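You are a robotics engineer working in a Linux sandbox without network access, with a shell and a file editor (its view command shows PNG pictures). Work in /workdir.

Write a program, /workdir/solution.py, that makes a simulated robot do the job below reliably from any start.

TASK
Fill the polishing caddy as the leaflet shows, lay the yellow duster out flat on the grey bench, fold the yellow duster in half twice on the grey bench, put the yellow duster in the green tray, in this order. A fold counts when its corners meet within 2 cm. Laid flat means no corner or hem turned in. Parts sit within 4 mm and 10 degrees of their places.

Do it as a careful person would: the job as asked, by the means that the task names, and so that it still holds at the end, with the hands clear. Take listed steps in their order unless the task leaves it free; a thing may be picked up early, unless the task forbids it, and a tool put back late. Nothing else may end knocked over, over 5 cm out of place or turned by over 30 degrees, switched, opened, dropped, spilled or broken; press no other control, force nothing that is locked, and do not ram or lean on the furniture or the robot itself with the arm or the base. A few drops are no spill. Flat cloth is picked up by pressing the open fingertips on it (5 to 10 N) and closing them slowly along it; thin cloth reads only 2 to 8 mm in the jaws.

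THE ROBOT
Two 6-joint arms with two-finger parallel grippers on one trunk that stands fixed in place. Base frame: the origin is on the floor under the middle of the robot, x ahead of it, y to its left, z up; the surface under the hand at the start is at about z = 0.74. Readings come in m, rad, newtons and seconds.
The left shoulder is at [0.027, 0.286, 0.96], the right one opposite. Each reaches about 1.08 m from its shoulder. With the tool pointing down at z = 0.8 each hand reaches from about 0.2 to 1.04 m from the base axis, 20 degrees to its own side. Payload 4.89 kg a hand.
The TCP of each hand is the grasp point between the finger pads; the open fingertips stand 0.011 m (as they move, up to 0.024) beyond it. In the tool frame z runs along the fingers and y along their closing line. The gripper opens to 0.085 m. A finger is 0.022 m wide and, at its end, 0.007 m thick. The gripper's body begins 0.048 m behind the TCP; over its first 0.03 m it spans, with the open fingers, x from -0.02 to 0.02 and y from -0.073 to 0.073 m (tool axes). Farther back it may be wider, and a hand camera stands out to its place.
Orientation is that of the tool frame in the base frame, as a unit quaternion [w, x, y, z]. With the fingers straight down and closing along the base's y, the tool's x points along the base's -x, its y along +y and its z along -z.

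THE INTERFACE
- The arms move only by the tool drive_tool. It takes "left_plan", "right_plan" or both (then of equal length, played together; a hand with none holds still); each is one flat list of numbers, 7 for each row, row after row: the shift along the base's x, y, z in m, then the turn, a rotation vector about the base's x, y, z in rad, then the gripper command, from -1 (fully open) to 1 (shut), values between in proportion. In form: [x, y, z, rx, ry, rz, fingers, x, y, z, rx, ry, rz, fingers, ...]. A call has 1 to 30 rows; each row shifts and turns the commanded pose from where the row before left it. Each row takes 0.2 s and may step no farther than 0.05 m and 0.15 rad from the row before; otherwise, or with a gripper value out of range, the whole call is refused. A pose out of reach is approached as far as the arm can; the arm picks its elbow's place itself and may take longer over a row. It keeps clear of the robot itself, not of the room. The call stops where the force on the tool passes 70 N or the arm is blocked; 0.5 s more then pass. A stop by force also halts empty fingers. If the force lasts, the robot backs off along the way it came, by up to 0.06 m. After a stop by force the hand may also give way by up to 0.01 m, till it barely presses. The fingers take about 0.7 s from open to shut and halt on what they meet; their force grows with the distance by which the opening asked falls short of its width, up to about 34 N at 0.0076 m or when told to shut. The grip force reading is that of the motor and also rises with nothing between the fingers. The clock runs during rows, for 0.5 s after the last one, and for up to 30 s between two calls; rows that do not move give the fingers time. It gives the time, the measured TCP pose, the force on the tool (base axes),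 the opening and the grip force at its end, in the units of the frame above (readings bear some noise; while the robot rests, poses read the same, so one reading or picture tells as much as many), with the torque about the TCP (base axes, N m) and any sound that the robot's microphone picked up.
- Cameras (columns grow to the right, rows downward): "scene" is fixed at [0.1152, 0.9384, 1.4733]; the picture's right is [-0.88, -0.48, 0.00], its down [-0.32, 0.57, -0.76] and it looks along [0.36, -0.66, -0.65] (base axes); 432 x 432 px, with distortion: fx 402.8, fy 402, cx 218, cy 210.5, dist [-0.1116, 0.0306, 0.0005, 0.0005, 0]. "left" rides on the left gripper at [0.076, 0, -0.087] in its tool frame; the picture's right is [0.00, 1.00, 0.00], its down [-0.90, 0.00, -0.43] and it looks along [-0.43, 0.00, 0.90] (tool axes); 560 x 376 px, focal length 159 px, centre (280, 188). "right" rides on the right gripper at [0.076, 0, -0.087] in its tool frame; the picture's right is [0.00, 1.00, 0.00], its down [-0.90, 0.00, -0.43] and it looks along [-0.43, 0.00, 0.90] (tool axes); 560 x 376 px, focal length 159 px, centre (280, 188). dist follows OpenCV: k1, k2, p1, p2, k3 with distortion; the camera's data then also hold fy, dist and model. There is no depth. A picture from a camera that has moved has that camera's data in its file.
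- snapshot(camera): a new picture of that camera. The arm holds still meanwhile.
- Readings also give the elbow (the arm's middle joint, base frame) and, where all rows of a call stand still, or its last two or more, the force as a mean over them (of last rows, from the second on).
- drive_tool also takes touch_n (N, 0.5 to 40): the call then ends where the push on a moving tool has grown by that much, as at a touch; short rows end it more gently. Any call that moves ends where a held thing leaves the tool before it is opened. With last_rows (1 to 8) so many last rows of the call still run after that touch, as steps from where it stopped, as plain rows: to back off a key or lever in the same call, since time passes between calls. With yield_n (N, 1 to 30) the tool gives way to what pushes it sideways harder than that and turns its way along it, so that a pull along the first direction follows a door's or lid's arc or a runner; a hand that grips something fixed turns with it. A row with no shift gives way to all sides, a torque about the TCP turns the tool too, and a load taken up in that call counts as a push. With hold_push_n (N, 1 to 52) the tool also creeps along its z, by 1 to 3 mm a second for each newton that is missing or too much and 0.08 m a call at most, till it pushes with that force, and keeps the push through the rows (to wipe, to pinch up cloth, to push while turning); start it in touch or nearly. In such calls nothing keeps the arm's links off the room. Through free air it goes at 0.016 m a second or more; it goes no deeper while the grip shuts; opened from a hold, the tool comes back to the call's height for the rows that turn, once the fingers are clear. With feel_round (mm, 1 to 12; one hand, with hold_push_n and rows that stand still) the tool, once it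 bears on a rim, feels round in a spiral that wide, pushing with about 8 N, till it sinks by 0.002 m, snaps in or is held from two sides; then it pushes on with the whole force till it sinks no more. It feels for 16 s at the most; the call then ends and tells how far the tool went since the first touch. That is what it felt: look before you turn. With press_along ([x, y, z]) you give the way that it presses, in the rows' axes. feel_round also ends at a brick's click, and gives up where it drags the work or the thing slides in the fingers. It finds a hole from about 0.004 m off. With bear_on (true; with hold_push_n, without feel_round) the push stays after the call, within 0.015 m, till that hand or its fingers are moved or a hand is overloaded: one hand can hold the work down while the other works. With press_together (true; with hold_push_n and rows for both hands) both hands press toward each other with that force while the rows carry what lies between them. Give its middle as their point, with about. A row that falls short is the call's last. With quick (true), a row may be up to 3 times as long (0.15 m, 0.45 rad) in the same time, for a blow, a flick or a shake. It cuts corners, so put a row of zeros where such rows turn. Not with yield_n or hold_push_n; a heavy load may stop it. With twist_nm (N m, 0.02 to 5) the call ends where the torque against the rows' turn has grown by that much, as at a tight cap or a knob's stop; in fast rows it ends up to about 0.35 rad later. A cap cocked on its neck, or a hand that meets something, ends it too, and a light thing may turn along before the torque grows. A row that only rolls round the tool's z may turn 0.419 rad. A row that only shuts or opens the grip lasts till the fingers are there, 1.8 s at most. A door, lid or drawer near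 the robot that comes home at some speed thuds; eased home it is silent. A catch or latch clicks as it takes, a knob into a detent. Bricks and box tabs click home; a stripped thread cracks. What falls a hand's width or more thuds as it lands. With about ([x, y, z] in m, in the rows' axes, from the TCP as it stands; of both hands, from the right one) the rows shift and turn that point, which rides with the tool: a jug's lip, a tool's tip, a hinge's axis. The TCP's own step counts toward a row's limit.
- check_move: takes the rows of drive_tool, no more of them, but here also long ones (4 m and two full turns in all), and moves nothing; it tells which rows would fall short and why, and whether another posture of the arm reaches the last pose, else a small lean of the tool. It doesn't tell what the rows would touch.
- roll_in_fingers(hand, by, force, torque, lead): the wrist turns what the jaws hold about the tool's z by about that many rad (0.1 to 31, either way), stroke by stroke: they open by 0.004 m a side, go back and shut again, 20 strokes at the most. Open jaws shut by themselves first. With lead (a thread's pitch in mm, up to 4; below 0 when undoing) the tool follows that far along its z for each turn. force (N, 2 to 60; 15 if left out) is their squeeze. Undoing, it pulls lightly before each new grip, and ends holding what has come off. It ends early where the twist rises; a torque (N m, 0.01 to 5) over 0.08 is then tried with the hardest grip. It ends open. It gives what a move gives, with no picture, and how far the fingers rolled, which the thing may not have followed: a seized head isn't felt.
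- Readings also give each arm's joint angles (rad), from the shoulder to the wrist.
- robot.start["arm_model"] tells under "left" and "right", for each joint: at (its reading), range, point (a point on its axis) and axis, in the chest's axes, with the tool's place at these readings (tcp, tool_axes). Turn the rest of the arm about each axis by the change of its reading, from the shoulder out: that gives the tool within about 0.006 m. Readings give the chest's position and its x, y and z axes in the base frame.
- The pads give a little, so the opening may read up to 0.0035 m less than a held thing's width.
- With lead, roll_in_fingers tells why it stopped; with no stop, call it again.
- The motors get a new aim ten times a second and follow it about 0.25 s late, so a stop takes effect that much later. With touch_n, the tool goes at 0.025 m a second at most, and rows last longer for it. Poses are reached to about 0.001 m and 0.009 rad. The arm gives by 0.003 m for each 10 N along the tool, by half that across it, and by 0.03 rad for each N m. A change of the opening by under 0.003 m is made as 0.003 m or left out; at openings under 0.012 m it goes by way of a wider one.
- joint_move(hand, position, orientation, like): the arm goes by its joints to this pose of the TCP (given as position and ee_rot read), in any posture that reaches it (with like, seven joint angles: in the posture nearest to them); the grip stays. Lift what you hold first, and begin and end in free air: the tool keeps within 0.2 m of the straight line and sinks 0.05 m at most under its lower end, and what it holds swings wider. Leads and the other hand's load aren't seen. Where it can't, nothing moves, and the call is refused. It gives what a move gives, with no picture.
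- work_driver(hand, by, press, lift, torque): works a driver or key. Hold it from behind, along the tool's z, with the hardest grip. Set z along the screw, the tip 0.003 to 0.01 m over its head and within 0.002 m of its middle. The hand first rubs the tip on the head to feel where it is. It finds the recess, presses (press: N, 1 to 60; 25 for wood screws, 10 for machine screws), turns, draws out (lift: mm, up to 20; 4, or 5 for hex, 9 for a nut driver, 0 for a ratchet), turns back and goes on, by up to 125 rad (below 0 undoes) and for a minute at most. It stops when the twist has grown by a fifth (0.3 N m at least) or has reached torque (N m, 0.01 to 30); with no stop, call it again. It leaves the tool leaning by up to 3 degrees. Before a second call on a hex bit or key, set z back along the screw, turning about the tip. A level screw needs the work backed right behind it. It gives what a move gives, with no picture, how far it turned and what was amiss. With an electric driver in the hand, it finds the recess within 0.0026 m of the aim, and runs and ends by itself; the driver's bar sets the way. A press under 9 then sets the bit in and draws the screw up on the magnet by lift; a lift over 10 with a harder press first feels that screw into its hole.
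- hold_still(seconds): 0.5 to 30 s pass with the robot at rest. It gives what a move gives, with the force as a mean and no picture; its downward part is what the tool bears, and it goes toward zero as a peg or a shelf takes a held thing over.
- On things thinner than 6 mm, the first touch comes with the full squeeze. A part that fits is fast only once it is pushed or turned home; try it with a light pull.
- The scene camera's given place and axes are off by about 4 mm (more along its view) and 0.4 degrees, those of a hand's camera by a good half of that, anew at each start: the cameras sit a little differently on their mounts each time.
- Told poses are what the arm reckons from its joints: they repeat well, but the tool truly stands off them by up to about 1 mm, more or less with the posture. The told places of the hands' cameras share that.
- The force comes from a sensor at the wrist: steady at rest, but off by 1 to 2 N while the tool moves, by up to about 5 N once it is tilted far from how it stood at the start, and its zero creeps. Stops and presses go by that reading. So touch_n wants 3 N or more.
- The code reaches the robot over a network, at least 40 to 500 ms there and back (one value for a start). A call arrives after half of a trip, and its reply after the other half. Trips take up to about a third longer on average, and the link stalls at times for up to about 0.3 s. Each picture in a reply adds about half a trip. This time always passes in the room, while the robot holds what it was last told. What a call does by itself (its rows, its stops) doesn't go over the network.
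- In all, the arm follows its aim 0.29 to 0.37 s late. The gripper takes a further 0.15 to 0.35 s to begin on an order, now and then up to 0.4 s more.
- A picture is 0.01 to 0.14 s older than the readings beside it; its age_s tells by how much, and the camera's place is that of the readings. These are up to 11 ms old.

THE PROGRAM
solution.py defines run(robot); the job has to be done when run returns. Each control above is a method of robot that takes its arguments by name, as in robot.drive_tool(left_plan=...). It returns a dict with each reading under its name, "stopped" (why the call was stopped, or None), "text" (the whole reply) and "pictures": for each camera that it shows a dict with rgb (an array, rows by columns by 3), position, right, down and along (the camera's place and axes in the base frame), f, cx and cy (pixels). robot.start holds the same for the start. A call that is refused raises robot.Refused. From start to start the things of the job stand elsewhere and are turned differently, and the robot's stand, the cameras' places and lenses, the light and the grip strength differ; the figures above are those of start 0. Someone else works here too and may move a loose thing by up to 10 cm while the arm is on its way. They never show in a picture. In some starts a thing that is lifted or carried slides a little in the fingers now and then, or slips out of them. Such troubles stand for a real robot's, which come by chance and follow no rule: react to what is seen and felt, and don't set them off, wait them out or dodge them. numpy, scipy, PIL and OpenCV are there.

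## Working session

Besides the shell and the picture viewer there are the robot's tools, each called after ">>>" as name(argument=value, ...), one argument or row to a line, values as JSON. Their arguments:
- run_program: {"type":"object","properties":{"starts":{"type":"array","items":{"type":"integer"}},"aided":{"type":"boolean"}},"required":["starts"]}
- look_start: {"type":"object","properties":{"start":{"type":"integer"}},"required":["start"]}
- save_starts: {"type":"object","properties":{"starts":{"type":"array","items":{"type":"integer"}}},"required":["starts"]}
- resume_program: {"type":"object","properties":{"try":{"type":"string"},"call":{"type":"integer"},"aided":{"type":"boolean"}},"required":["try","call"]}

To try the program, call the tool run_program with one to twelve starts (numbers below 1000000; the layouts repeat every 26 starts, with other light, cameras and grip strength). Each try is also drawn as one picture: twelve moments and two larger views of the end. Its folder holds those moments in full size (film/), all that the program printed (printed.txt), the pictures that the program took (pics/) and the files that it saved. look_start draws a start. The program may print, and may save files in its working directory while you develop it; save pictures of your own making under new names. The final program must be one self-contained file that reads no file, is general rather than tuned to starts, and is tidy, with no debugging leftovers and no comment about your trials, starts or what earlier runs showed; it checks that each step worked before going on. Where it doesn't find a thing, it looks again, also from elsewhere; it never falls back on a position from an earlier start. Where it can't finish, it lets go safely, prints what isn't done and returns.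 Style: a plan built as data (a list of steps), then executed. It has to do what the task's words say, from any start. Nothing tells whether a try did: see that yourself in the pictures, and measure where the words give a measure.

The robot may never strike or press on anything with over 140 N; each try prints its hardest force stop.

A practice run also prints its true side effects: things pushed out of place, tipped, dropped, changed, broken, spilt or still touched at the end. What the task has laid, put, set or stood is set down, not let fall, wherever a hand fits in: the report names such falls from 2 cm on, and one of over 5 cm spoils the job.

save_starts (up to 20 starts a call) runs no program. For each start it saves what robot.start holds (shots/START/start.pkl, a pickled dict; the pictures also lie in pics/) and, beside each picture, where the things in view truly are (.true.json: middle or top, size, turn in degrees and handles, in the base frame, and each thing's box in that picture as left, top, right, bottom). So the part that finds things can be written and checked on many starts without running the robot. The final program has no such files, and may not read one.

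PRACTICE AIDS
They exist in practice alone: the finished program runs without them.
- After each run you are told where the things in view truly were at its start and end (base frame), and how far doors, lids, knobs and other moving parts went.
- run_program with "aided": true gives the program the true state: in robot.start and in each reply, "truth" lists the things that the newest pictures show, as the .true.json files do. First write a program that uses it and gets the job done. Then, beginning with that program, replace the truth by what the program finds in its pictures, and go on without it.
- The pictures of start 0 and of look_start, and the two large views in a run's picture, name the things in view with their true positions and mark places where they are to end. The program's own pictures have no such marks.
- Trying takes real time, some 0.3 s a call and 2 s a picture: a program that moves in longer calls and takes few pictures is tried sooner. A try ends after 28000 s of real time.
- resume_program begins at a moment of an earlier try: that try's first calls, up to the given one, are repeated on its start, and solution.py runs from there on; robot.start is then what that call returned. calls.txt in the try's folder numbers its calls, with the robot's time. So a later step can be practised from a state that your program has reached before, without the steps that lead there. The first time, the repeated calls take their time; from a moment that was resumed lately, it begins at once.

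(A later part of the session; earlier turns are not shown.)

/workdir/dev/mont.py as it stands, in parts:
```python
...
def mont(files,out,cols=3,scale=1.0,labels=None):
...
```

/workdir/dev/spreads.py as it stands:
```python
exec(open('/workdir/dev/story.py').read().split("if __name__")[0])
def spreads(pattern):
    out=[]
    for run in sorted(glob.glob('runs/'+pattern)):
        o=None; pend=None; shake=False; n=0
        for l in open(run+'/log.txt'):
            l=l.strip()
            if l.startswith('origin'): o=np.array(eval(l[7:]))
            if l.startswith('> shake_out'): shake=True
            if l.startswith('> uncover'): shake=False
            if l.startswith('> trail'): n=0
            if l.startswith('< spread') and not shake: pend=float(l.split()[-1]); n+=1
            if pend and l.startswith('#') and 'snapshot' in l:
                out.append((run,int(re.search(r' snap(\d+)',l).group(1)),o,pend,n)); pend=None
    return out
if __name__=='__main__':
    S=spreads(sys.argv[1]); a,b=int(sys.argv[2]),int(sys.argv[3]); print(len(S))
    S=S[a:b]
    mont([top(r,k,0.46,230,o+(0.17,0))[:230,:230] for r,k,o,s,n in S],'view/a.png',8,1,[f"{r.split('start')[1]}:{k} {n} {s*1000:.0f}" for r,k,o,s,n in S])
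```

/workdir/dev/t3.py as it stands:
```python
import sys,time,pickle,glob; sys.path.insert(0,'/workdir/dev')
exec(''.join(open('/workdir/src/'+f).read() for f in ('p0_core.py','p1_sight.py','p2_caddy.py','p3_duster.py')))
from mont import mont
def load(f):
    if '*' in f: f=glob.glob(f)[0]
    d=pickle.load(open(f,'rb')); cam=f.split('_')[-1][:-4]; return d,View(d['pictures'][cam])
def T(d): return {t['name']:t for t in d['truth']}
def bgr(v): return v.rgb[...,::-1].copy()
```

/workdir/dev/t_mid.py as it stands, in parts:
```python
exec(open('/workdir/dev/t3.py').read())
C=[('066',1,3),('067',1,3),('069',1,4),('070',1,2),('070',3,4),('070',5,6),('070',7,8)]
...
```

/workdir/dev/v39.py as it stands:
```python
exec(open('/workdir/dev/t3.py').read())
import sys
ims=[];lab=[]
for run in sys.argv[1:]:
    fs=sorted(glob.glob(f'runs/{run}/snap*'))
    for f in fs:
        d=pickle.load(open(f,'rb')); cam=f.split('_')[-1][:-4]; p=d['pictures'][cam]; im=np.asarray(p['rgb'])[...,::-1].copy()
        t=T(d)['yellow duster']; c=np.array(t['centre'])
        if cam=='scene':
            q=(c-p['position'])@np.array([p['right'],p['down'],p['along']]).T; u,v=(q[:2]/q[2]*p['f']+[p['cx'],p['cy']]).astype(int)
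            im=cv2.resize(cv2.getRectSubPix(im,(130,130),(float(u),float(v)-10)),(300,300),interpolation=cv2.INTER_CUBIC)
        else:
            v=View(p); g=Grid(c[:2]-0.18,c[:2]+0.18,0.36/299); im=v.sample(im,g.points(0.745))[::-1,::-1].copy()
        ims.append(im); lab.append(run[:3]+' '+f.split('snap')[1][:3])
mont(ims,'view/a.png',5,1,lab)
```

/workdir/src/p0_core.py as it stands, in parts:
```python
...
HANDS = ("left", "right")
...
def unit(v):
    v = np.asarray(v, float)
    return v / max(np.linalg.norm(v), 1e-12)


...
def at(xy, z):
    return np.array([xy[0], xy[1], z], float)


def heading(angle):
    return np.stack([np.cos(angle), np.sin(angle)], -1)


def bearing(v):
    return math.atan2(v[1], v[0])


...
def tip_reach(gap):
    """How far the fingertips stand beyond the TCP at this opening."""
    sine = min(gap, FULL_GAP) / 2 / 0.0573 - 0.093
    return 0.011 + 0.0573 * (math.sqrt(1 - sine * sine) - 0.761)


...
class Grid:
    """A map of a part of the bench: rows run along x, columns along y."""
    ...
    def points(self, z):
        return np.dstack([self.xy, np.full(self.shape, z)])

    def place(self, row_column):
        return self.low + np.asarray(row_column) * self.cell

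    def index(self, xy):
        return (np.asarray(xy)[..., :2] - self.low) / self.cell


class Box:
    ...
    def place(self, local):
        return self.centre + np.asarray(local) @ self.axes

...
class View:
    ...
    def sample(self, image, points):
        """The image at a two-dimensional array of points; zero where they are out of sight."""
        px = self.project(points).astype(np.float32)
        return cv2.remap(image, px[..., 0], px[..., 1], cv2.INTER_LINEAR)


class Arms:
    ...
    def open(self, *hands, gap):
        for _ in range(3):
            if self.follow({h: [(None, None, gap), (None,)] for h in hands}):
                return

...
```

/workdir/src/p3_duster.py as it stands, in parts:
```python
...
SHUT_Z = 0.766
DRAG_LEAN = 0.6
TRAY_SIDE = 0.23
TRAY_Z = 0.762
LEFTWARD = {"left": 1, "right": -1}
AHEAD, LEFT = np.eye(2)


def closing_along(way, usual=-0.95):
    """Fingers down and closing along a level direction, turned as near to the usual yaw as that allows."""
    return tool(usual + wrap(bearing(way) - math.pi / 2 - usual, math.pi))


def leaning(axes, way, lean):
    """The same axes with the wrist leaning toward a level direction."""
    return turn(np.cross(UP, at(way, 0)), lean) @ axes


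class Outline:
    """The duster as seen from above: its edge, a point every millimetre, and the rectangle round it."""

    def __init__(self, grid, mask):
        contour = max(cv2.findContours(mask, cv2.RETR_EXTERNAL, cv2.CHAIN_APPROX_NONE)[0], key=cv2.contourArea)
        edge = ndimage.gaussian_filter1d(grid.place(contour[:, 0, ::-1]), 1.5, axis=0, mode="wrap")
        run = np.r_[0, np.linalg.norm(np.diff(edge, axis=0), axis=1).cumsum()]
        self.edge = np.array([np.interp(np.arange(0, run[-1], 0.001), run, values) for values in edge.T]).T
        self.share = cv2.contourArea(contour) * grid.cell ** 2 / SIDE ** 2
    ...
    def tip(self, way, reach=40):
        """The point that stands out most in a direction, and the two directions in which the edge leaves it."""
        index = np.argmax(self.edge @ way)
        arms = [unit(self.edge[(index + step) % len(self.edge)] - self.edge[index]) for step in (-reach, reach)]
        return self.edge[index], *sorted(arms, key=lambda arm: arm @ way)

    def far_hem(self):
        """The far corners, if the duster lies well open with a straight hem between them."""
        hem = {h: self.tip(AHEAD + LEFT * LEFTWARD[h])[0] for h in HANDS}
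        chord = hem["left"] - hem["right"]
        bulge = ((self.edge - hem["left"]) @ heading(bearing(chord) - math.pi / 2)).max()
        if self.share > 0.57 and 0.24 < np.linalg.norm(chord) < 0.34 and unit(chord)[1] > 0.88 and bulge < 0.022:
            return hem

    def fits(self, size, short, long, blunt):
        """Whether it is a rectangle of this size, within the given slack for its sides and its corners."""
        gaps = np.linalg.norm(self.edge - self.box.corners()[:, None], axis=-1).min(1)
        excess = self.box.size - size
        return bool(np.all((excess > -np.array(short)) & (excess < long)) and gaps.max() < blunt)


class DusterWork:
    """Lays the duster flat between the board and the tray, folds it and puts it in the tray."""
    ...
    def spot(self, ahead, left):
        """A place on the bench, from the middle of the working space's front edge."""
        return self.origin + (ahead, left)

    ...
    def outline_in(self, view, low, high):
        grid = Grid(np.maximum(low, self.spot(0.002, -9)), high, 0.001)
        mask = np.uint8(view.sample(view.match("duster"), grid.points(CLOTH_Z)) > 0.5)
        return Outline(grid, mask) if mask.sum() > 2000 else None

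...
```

View /workdir/view/a.png

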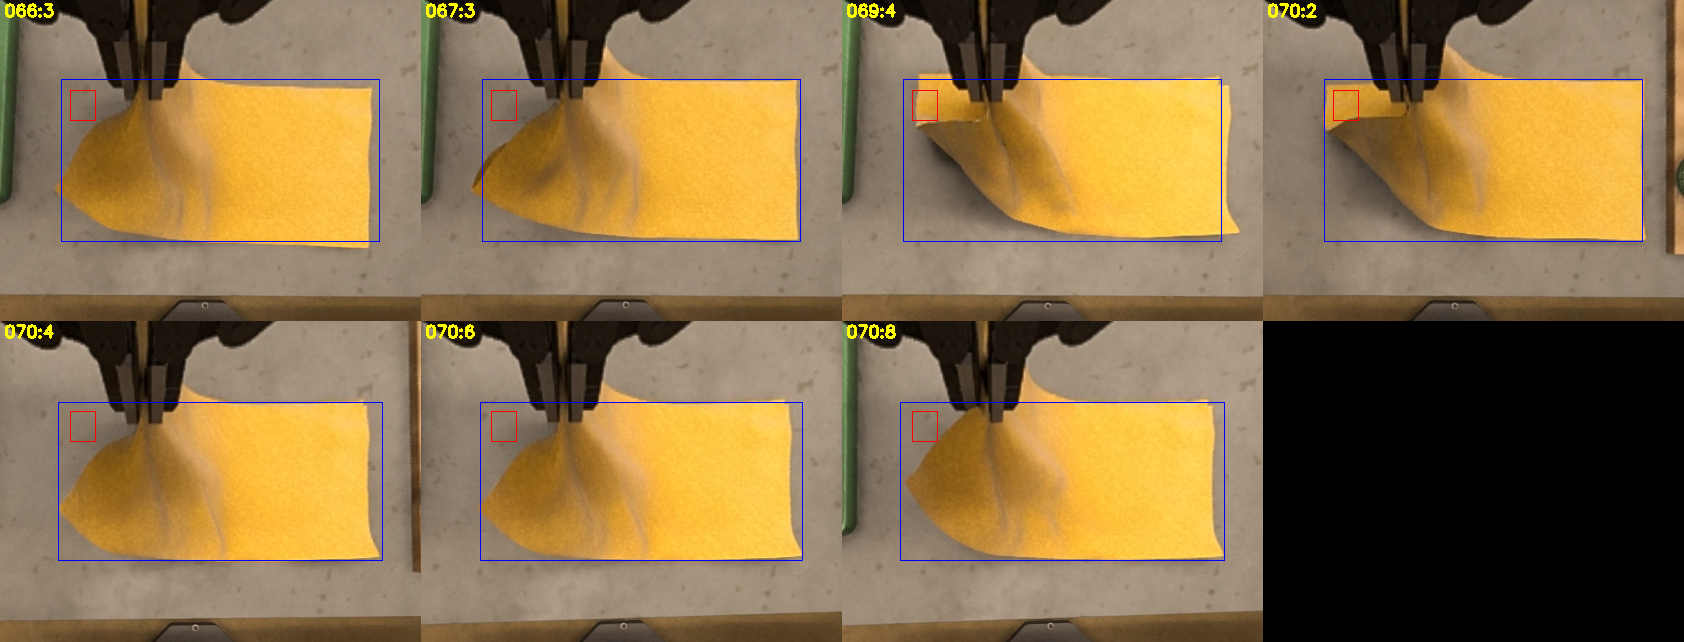

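```bash
cd /workdir; cat runs/068_start11/printed.txt | cut -c1-200; ls dev/exp29.py; cat dev/exp29.py; cat dev/exp28.py; python dev/v39.py 068_start11 067_start11
```

```text
start xy 10 3d 20 shift [-1, -1] [[1, -6, -1], [-1, 5, 11], [0, 0, -8], [1, 2, -3]] tcp [4, -103, -281] top 0.763 gap 0.0851
F [ 0.4  1.2 -0.1] [0.8 3.  3.7] [583, 135, 739]
tight xy 10 3d 18 shift [0, -2] [[1, -6, -1], [-1, 4, 10], [0, 0, -8], [0, 2, -3]] tcp [80, -144, -41] top 0.789 gap 0.0033
[582, 114, 774]
lean 0.9 xy 11 3d 20 shift [0, -2] [[1, -6, -1], [-1, 5, 11], [0, 0, -8], [0, 2, -3]] tcp [78, -146, -41] top 0.789 gap 0.0033
lean 0.6 xy 10 3d 19 shift [0, -1] [[1, -6, -1], [0, 4, 10], [0, -1, -8], [1, 1, -3]] tcp [77, -139, -46] top 0.79 gap 0.0033
lean 0.3 xy 9 3d 18 shift [0, -2] [[1, -5, -1], [-1, 4, 10], [0, 0, -8], [0, 2, -3]] tcp [73, -130, -50] top 0.794 gap 0.0033
lean 0.0 xy 9 3d 17 shift [0, -2] [[0, -5, 0], [0, 4, 10], [0, 0, -7], [0, 2, -2]] tcp [65, -120, -50] top 0.794 gap 0.0033
-0.16 0.81 xy 8 3d 17 shift [-1, -4] [[-1, -6, 0], [0, 2, 10], [0, 1, -7], [0, 2, -2]] tcp [52, -116, -86] top 0.829 gap 0.0033
-0.1 0.84 xy 8 3d 12 shift [0, -5] [[0, -5, 1], [0, 1, 6], [0, 2, -6], [0, 3, 0]] tcp [72, -82, -116] top 0.857 gap 0.0033
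-0.02 0.84 xy 8 3d 14 shift [1, -4] [[1, -5, 0], [0, 2, 7], [0, 3, -7], [0, 2, -2]] tcp [75, -79, -113] top 0.858 gap 0.0033
0.02 0.815 xy 10 3d 17 shift [0, -3] [[1, -7, 0], [0, 3, 10], [0, 1, -7], [0, 1, -2]] tcp [73, -108, -86] top 0.832 gap 0.0033
0.05 0.785 xy 10 3d 17 shift [1, -3] [[1, -6, 0], [0, 4, 10], [0, 2, -7], [0, 2, -2]] tcp [71, -128, -57] top 0.803 gap 0.0033
0.075 0.757 xy 10 3d 17 shift [1, -2] [[1, -6, 0], [0, 4, 10], [-1, 2, -7], [0, 1, -2]] tcp [74, -138, -30] top 0.778 gap 0.0033
end xy 10 3d 17 shift [1, -2] [[1, -6, 0], [0, 4, 10], [0, 1, -7], [0, 1, -2]] tcp [3, -60, -247] top 0.766 gap 0.022
dev/exp29.py
def run(robot):
    robot=Spy(robot); a=resumed(robot); d=DusterWork(a,None); h='left'
    d.origin=np.array([0.445,0.097])
    box=d.outline().box; w=box.axes[1]; rel(robot,a,'start')
    tray=Box((0.655,0.464),math.radians(-2),(0.23,0.23))
    scoop3(a,d,box.place((0.0,box.size[1]/2)),w,0.9,0.045,0.018); rel(robot,a,'tight')
    p=tips(a); print(mm(p))
    for k,l in enumerate((0.9,0.6,0.3,0.0)):
        d.carry({h:[tipped(p[:2]+w*0.03*k,p[2],w,l),tipped(p[:2]+w*0.03*(k+1),p[2],w,l)]}); rel(robot,a,f'lean {l}')
    T=tray.axes[1]
    prof=[(-0.16,0.81,0.2),(-0.10,0.84,0.2),(-0.02,0.84,0.2),(0.02,0.815,0.2),(0.05,0.785,0.2),(0.075,0.757,0.2)]
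    for r,z,l in prof:
        d.carry({h:[tipped(tray.place((0,r)),z,T,l)]}); rel(robot,a,f'{r} {z}')
    d.release(h,gap=0.022); a.look_down_on(h,tray.centre,1.0); rel(robot,a,'end','left')
def rel(robot,a,tag,cam='scene',hand='left'):
    robot.snapshot(camera=cam); o=own(robot); t=robot.thing('yellow duster')
    print(tag,'xy',spread_of(o[:,:2]),'3d',spread_of(o),mm(o-o.mean(0)),'tcp',mm(o.mean(0)-a.place(hand)),'top',t['top_z'],'gap',a.gap(hand)); return o
def scoop3(a,d,edge,way,lean,gap,depth,usual=-0.95,dz=-0.0005):
    axes = leaning(closing_along(way,usual), way, lean)
    toe = axes[:, 2] * tip_reach(gap) - axes[:, 1] * np.sign(axes[2, 1]) * (gap / 2 + 0.007)
    before, under = edge+way*0.012, edge-way*depth
    a.move("left", (at(before, 0.85) - toe, axes, gap), (at(before, BENCH_Z + 0.01) - toe,))
    a.go("left", (at(before, BENCH_Z - 0.01) - toe,), touch_n=3); f0=a.force('left')
    a.go("left", (at(under - toe[:2], a.place("left")[2] + dz),), step=0.012); print('F',f0,a.force('left'),mm(a.place('left')+toe))
    a.go("left", (None, None, 0.0), (None,))
    d.tighten('left')
def run(robot):
    robot=Spy(robot); a=resumed(robot); d=DusterWork(a,None); h='left'
    d.origin=np.array([0.445,0.097])
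    V='ab'[(RUN-66)%2]; print(V)
    box=d.outline().box; w=box.axes[1]
    scoop3(a,d,box.place((0.005,box.size[1]/2)),w,0.6,0.045,0.018); rel(robot,a,'scooped')
    d.carry({h:[(a.place(h)+at(w*0.055,0),)]}); box.centre=box.centre+w*0.051
    prof=[(0.12,0.83,0.3),(0.07,0.88,0.0),(0.0,0.89,-0.3),(-0.06,0.868,-0.6),(-0.115,0.825,-0.8),(-0.143,0.777,-0.8)]
    P=[(at(box.place((0.005,y)),z),leaning(closing_along(w),w,l)) for y,z,l in prof]
    d.carry({h:P[:2]}); rel(robot,a,'mid','left'); d.carry({h:P[2:]})
    d.release(h,gap=0.022)
    box=d.outline().box; rel(robot,a,'start')
    tray=Box((0.655,0.464),math.radians(-2),(0.23,0.23))
    way=-box.axes[0]; edge=box.place((-box.size[0]/2,0))
    scoop3(a,d,edge,way,0.8,0.05,0.02,usual=0.95); rel(robot,a,'tight')
    if V=='a':
        T=tray.axes[1]; ax=leaning(closing_along(T),T,0.6)
        mid=unit(T+way); p=a.place(h)
        d.carry({h:[(at(p[:2]+0.01*way,0.79),),(at(p[:2]+0.08*T+0.01*way,0.8),leaning(closing_along(mid,0.95),mid,0.6)),(at(tray.place((-0.04,-0.2)),0.81),ax)]}); rel(robot,a,'turned')
        d.carry({h:[(at(tray.place((0,-0.115)),0.825),ax)]}); rel(robot,a,'rim')
        d.carry({h:[(at(tray.place((0,r)),z),ax) for r,z in ((-0.02, 0.81), (0.04, 0.785), (0.073, 0.777))]}); rel(robot,a,'in')
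    else:
        T=-tray.axes[0]; p=a.place(h)
        def A(l,T=T): return leaning(closing_along(T,0.95),T,l)
        d.carry({h:[(at(p[:2]-0.01*way,0.84),A(0.5,way)),(at(p[:2]-0.06*way,0.91),A(0.2,way)),(at(p[:2]-0.09*way,0.95),)]})
        d.carry({h:[(at(tray.centre-0.09*T,0.95),A(0.2))]+[(None,)]*3}); rel(robot,a,'hang')
        d.carry({h:[(at(tray.centre+r*T,z),A(l)) for r,z,l in ((-0.09,0.922,0.2),(-0.045,0.893,0.3),(0.005,0.86,0.4),(0.05,0.82,0.6),(0.078,0.777,0.6))]}); rel(robot,a,'in')
    d.release(h,gap=0.022); a.look_down_on(h,tray.centre,1.0); rel(robot,a,'end')
```

View /workdir/view/a.png

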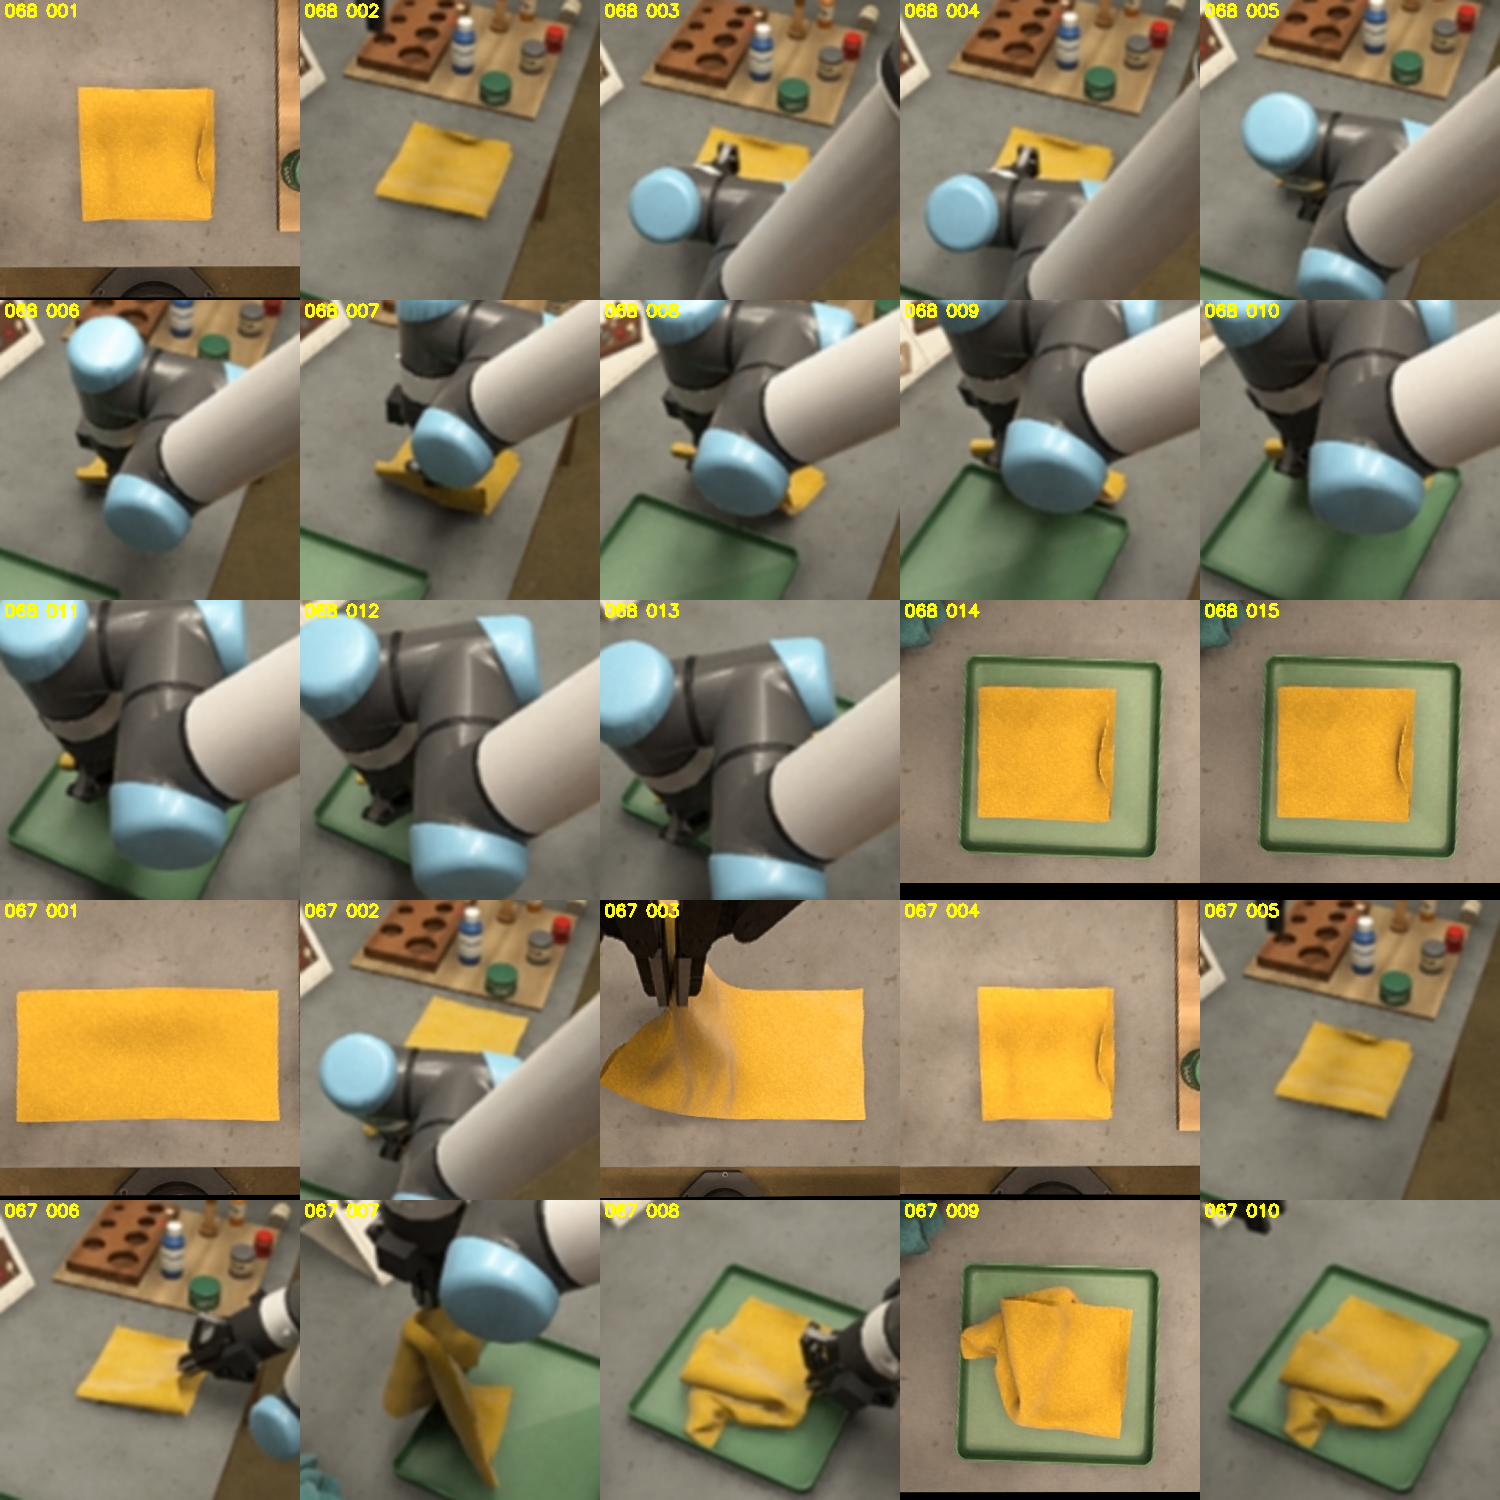

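```bash
cd /workdir; grep -h "^   = \(fold_\|straighten\|put_in\)" runs/065_*/log.txt | cut -c1-200; grep -h "duster" runs/068_start11/*.txt | grep -v "^#" | head -5 | cut -c1-600; python - <<'E'
import pickle
d=pickle.load(open('/workdir/runs/068_start11/snap015_left.pkl','rb'))
print([t for t in d['truth'] if 'duster' in t['name']])
E
```

```text
   = fold_once 0.52 0.754 [2, 3, 314, 316, 317, 319] [[-1, -160, 0], [-2, -157, -1], [1, 159, 0], [2, 157, 1]]
   = fold_again FAILED 0.25 0.776 [6, 6, 7, 20, 20, 23] [[1, 5, 1], [-5, 2, 2], [7, -14, -2], [-4, 6, -2]]
   = fold_once 0.52 0.752 [4, 10, 310, 313, 313, 316] [[1, 158, -3], [1, 155, 7], [-2, -158, -3], [0, -155, -3]]
   = fold_again 0.28 0.767 [11, 14, 19, 27, 28, 34] [[17, -4, -2], [8, 6, -4], [-9, 3, 3], [-16, -5, 4]]
   = fold_once 0.51 0.75 [4, 9, 312, 315, 316, 319] [[-2, -159, -2], [0, -156, -1], [2, 160, 6], [-1, 156, -2]]
   = fold_again 0.26 0.768 [5, 10, 10, 11, 14, 17] [[2, -5, 0], [-4, 2, 4], [7, 4, -5], [-7, -2, 2]]
   = straighten FAILED 0.26 0.768 [8, 9, 10, 12, 13, 16] [[1, -5, 0], [-2, 3, 5], [6, 5, -5], [-7, -2, 2]]
   = fold_once 0.51 0.75 [3, 11, 311, 313, 317, 319] [[3, 159, 0], [1, 157, -2], [-3, -160, -3], [-1, -154, 6]]
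   = fold_again 0.27 0.767 [6, 11, 13, 13, 14, 15] [[5, 5, -4], [-2, -3, -3], [1, -7, 0], [-3, 6, 7]]
   = straighten 0.26 0.767 [5, 11, 13, 13, 14, 16] [[5, 5, -4], [-2, -3, -3], [0, -7, -1], [-3, 6, 7]]
   = put_in_tray 0.25 0.773 [5, 6, 9, 15, 15, 15] [[4, 1, -5], [-1, -3, -4], [0, -6, 0], [-2, 7, 7]]
   = fold_once 0.53 0.754 [5, 7, 309, 311, 316, 318] [[0, -160, -2], [1, -153, -1], [1, 158, 3], [0, 156, -2]]
   = fold_again 0.26 0.767 [2, 9, 10, 10, 11, 11] [[0, -4, 0], [-4, 5, 3], [5, 4, -1], [-1, -5, -1]]
   = straighten 0.26 0.77 [5, 8, 10, 14, 15, 19] [[0, -4, 1], [-3, 11, 2], [5, 0, -3], [-1, -8, -1]]
   = put_in_tray 0.26 0.774 [5, 6, 7, 22, 26, 27] [[-2, -3, 1], [2, 19, 1], [2, -7, -3], [-3, -8, 0]]
   = fold_once 0.51 0.753 [4, 5, 312, 315, 316, 319] [[0, -160, -1], [2, -156, 0], [0, 159, 1], [-1, 156, -1]]
   = fold_again 0.27 0.756 [3, 5, 5, 9, 9, 10] [[0, -4, 0], [0, -2, 2], [4, 5, -2], [-3, 0, -1]]
   = straighten 0.26 0.763 [3, 9, 10, 11, 12, 12] [[-1, -6, 0], [-5, 4, 3], [6, 3, -2], [-2, -3, -1]]
   = put_in_tray 0.26 0.772 [2, 6, 7, 24, 25, 26] [[-2, -8, 1], [1, 18, 3], [3, -5, -2], [-3, -6, 0]]
   = fold_once 0.53 0.747 [3, 6, 312, 313, 317, 318] [[1, 157, 0], [1, -160, 1], [-1, -155, -1], [-2, 158, -1]]
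   = fold_again 0.25 0.778 [5, 16, 16, 26, 28, 41] [[19, 14, -2], [-16, -7, 3], [-2, -1, 0], [-1, -6, -2]]
   = straighten FAILED 0.26 0.771 [5, 15, 16, 25, 28, 40] [[19, 13, -2], [-16, -6, 3], [-2, -1, 0], [-1, -6, -2]]
   = fold_once 0.53 0.75 [2, 4, 314, 315, 316, 317] [[0, -159, -1], [-2, 157, -1], [0, 158, 0], [3, -157, 1]]
   = fold_again 0.26 0.766 [3, 7, 8, 9, 16, 17] [[-1, -7, 1], [0, 1, 0], [2, 9, -3], [-2, -5, 3]]
   = straighten 0.26 0.766 [4, 6, 8, 10, 16, 18] [[-1, -7, 1], [1, 1, 0], [2, 10, -3], [-1, -4, 3]]
   = put_in_tray 0.25 0.773 [3, 4, 5, 5, 8, 9] [[0, -4, 1], [1, 1, 0], [1, 4, -2], [-1, -2, 3]]
   = fold_once 0.53 0.75 [2, 5, 314, 316, 317, 319] [[-1, -159, -1], [-2, 157, -1], [1, 160, 1], [0, -157, 0]]
   = fold_again 0.26 0.767 [3, 8, 8, 9, 17, 17] [[-2, -6, 1], [0, 1, -1], [5, 9, -2], [-4, -5, 3]]
   = straighten 0.26 0.767 [2, 9, 9, 9, 17, 17] [[-2, -6, 0], [1, 2, -1], [6, 9, -3], [-3, -5, 2]]
   = put_in_tray 0.25 0.773 [4, 4, 5, 5, 9, 9] [[-2, -4, 0], [0, 1, -1], [3, 3, -3], [-3, -1, 2]]
   = fold_once 0.52 0.756 [5, 6, 313, 314, 317, 318] [[0, 158, -2], [2, 157, 4], [1, -160, 0], [-1, -156, -2]]
   = fold_again 0.24 0.777 [5, 27, 32, 41, 41, 43] [[-18, -8, 6], [-4, 29, -3], [13, -11, -3], [8, -10, -2]]
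   = straighten 0.25 0.78 [4, 30, 34, 37, 39, 44] [[-19, -13, -1], [-3, 28, -1], [14, -7, 0], [10, -7, 1]]
   = put_in_tray FAILED 0.26 0.783 [5, 19, 20, 38, 42, 43] [[3, -16, 0], [-25, 16, -1], [14, 0, 2], [10, 2, 0]]
   = fold_once 0.5 0.765 [4, 7, 305, 308, 309, 312] [[4, 155, -11], [-5, -152, 7], [-4, -156, 13], [5, 152, -8]]
   = fold_again FAILED 0.29 0.789 [20, 116, 121, 128, 133, 147] [[-57, 68, -6], [-42, -78, 7], [57, 11, 3], [43, 0, -6]]
[{'name': 'yellow duster', 'centre': [0.661, 0.48, 0.748], 'corners': [[0.575, 0.41, 0.745], [0.734, 0.399, 0.752], [0.736, 0.563, 0.75], [0.584, 0.562, 0.755]], 'top_z': 0.766, 'own_corners': [[0.734, 0.399, 0.752], [0.733, 0.409, 0.762], [0.733, 0.406, 0.745], [0.733, 0.406, 0.75]], 'lies_open': 0.26}, {'name': 'duster tray', 'top': [0.655, 0.464, 0.744], 'size': [0.224, 0.224], 'yaw': -92.0}]
```

```bash
cd /workdir; cp src/p3_duster.py dev/p3_run065.py; python - <<'E'
import re
p='/workdir/src/p3_duster.py'; s=open(p).read()

def sub(old,new,count=1):
    global s
    assert s.count(old)>=1,old
    s=s.replace(old,new,count)
def between(a,b,new):
    global s
    i=s.index(a); j=s.index(b,i) if b else len(s)
    s=s[:i]+new+s[j:]

sub('''DRAG_LEAN = 0.6
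''','')
sub('''class Outline:''','''def by_fingertips(xy, z, way, lean):
    """The pose of a shut hand that closes along a level direction and leans that way, with its fingertips here."""
    axes = leaning(closing_along(way), way, lean)
    return at(xy, z) - axes[:, 2] * tip_reach(0), axes


class Outline:''')

between('    def far_hem(self):','    def fits(self','''    def far_corners(self, share=0.33, lengths=(0.19, 0.36), level=0.8, bulge=0.06):
        """The two corners ahead, if the duster lies open this far, with its edge this straight between them."""
        tips = {h: self.tip(FAR_CORNERS[h])[0] for h in HANDS}
        chord = tips["left"] - tips["right"]
        beyond = ((self.edge - tips["left"]) @ heading(bearing(chord) - math.pi / 2)).max()
        if (self.share > share and lengths[0] < np.linalg.norm(chord) < lengths[1] and unit(chord)[1] > level
                and beyond < bulge and min(tip[0] for tip in tips.values()) > self.edge[:, 0].min() + 0.1):
            return tips

    def far_hem(self):
        return self.far_corners(0.57, (0.24, 0.34), 0.88, 0.022)

''')
sub('''AHEAD, LEFT = np.eye(2)
''','''AHEAD, LEFT = np.eye(2)
FAR_CORNERS = {hand: AHEAD + 0.8 * LEFT * side for hand, side in LEFTWARD.items()}
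''')
open(p,'w').write(s)
E
cat > dev/t_broad.py <<'E'
exec(open("/workdir/dev/spreads.py").read().rsplit("if __name__",1)[0])
S=spreads(sys.argv[1])
for r,k,o,s,n in S:
    d,v=load(f'{r}/snap{k:03d}*'); W=DusterWork(None,None); W.origin=o
    sh=W.outline_in(v,W.spot(0,-0.42),W.spot(0.375,0.42))
    if not sh: print(r[-2:],k,'none'); continue
    own=np.array(T(d)['yellow duster']['own_corners'])[:,:2]
    hem={h:sh.tip(FAR_CORNERS[h])[0] for h in HANDS}; chord=hem['left']-hem['right']
    bulge=((sh.edge-hem['left'])@heading(bearing(chord)-math.pi/2)).max()
    dd=[np.linalg.norm(own-hem[h],axis=1) for h in HANDS]
    minx=min(hem[h][0]-o[0] for h in HANDS)
    print(r[-2:],k,n,'share %.2f chord %3.0f cos %.2f bulge %3.0f minx %3.0f'%(sh.share,np.linalg.norm(chord)*1000,unit(chord)[1],bulge*1000,minx*1000),'HEM' if sh.far_hem() else 'broad' if sh.far_corners() else '-',[(int(x.argmin()),round(x.min()*1000)) for x in dd],'apex',round((sh.tip(AHEAD)[0][0]-o[0])*1000),round(1000*np.linalg.norm(own-sh.tip(AHEAD)[0],axis=1).min()))
E
python dev/t_broad.py '065_*' | grep -v " - "
```

```text
26 80 2 share 0.52 chord 245 cos 0.97 bulge  30 minx 187 broad [(0, 3), (1, 34)] apex 245 3
26 99 2 share 0.49 chord 225 cos 0.97 bulge  24 minx 187 broad [(2, 4), (3, 77)] apex 244 75
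26 122 2 share 0.58 chord 303 cos 1.00 bulge  15 minx 186 HEM [(0, 4), (3, 15)] apex 206 32
32 104 2 share 0.67 chord 305 cos 1.00 bulge   4 minx 217 HEM [(2, 4), (1, 4)] apex 231 10
32 154 2 share 0.70 chord 303 cos 1.00 bulge   6 minx 227 HEM [(0, 7), (3, 4)] apex 235 133
35 163 2 share 0.59 chord 299 cos 1.00 bulge   8 minx 191 HEM [(3, 2), (0, 6)] apex 211 18
35 192 2 share 0.51 chord 294 cos 0.99 bulge   1 minx 171 broad [(1, 6), (2, 5)] apex 201 12
35 205 2 share 0.67 chord 307 cos 1.00 bulge   9 minx 211 HEM [(1, 7), (2, 6)] apex 242 19
37 83 2 share 0.63 chord 297 cos 1.00 bulge   4 minx 213 HEM [(3, 5), (0, 6)] apex 219 15
39 130 2 share 0.61 chord 308 cos 0.99 bulge   6 minx 190 HEM [(3, 1), (0, 2)] apex 229 6
41 92 2 share 0.58 chord 246 cos 1.00 bulge   1 minx 209 HEM [(3, 7), (2, 5)] apex 231 2
41 126 2 share 0.45 chord 226 cos 1.00 bulge   1 minx 206 broad [(0, 8), (3, 9)] apex 217 3
41 128 3 share 0.39 chord 210 cos 0.96 bulge   5 minx 140 broad [(0, 5), (1, 85)] apex 198 6
41 138 2 share 0.57 chord 266 cos 0.97 bulge  14 minx 174 broad [(0, 1), (3, 20)] apex 243 46
43 93 3 share 0.54 chord 302 cos 1.00 bulge   5 minx 182 broad [(1, 3), (0, 8)] apex 205 8
45 85 2 share 0.64 chord 306 cos 1.00 bulge   8 minx 200 HEM [(1, 6), (0, 4)] apex 226 9
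47 85 2 share 0.48 chord 257 cos 1.00 bulge   5 minx 187 broad [(2, 5), (1, 16)] apex 208 22
47 87 3 share 0.46 chord 230 cos 1.00 bulge   8 minx 166 broad [(2, 6), (3, 76)] apex 177 129
47 103 none
47 136 2 share 0.50 chord 294 cos 1.00 bulge   7 minx 174 broad [(2, 7), (1, 1)] apex 198 70
47 138 3 share 0.53 chord 284 cos 1.00 bulge  15 minx 190 broad [(2, 11), (3, 17)] apex 207 74
48 94 2 share 0.71 chord 309 cos 1.00 bulge   5 minx 226 HEM [(1, 3), (0, 5)] apex 236 11
49 96 2 share 0.71 chord 297 cos 1.00 bulge   6 minx 236 HEM [(0, 4), (3, 2)] apex 245 45
51 79 2 share 0.52 chord 211 cos 1.00 bulge   9 minx 196 broad [(1, 5), (0, 89)] apex 219 101
51 81 3 share 0.42 chord 296 cos 1.00 bulge   4 minx 132 broad [(1, 6), (2, 13)] apex 147 25
51 121 2 share 0.61 chord 275 cos 0.98 bulge  16 minx 175 HEM [(0, 5), (1, 17)] apex 232 10
```

```bash
cd /workdir; sed -i 's/AHEAD + 0.8 \* LEFT \* side/AHEAD + LEFT * side/' src/p3_duster.py; cat dev/v65.py; grep -n "is_sharp\|press_corner" runs/065_start26/log.txt | head -30; python - <<'E'
exec(open('/workdir/dev/t3.py').read())
ims=[];lab=[]
for k in (126,127,131,132,133,134,135,139,140,144,145,146,147,148):
    d,v=load(f'runs/065_start26/snap{k:03d}*'); own=np.array(T(d)['yellow duster']['own_corners'])
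    c=own[np.argmin(np.linalg.norm(own[:,:2]-v.place[:2],axis=1))]
    g=Grid(c[:2]-0.05,c[:2]+0.05,0.1/259); im=v.sample(bgr(v),g.points(0.745)); p=g.index(c)[::-1].round().astype(int); cv2.circle(im,tuple(p.tolist()),3,(0,0,255),-1)
    ims.append(im[::-1,::-1].copy()); lab.append(f'{k} z{c[2]:.3f}')
mont(ims,'view/a.png',7,1,lab)
E
```

```text
import sys; sys.argv=[sys.argv[0]]+sys.argv[1:]
exec(open('/workdir/dev/story.py').read().split("if __name__")[0])
# usage: v65.py size px cols run:k,k,k ...
size=float(sys.argv[1]); px=int(sys.argv[2]); cols=int(sys.argv[3]); ims=[];lab=[]
for a in sys.argv[4:]:
    r,ks=a.split(':'); run=glob.glob('runs/'+r)[0]
    o=[l for l in open(run+'/log.txt') if l.startswith('   origin')]
    o=np.array(eval(o[0][9:]))+(0.15,0) if o and size>0.45 else None
    ks=ks.split(',')
    for k in ks:
        ims.append(top(run,k,size,px,o)[:px,:px]); lab.append(run.split('start')[1]+':'+k)
mont(ims,'view/a.png',cols,1,lab)
840:   > is_sharp
845:   < is_sharp False
846:   > press_corner
851:   > is_sharp
856:   < is_sharp False
901:   > is_sharp
906:   < is_sharp True
907:   > is_sharp
912:   < is_sharp True
913:   > is_sharp
918:   < is_sharp True
919:   > is_sharp
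924:   < is_sharp False
925:   > press_corner
930:   > is_sharp
935:   < is_sharp False
980:   > is_sharp
985:   < is_sharp False
986:   > press_corner
991:   > is_sharp
996:   < is_sharp False
1041:   > is_sharp
1046:   < is_sharp True
1047:   > is_sharp
1052:   < is_sharp True
1053:   > is_sharp
1058:   < is_sharp True
1059:   > is_sharp
1064:   < is_sharp False
1065:   > press_corner
```

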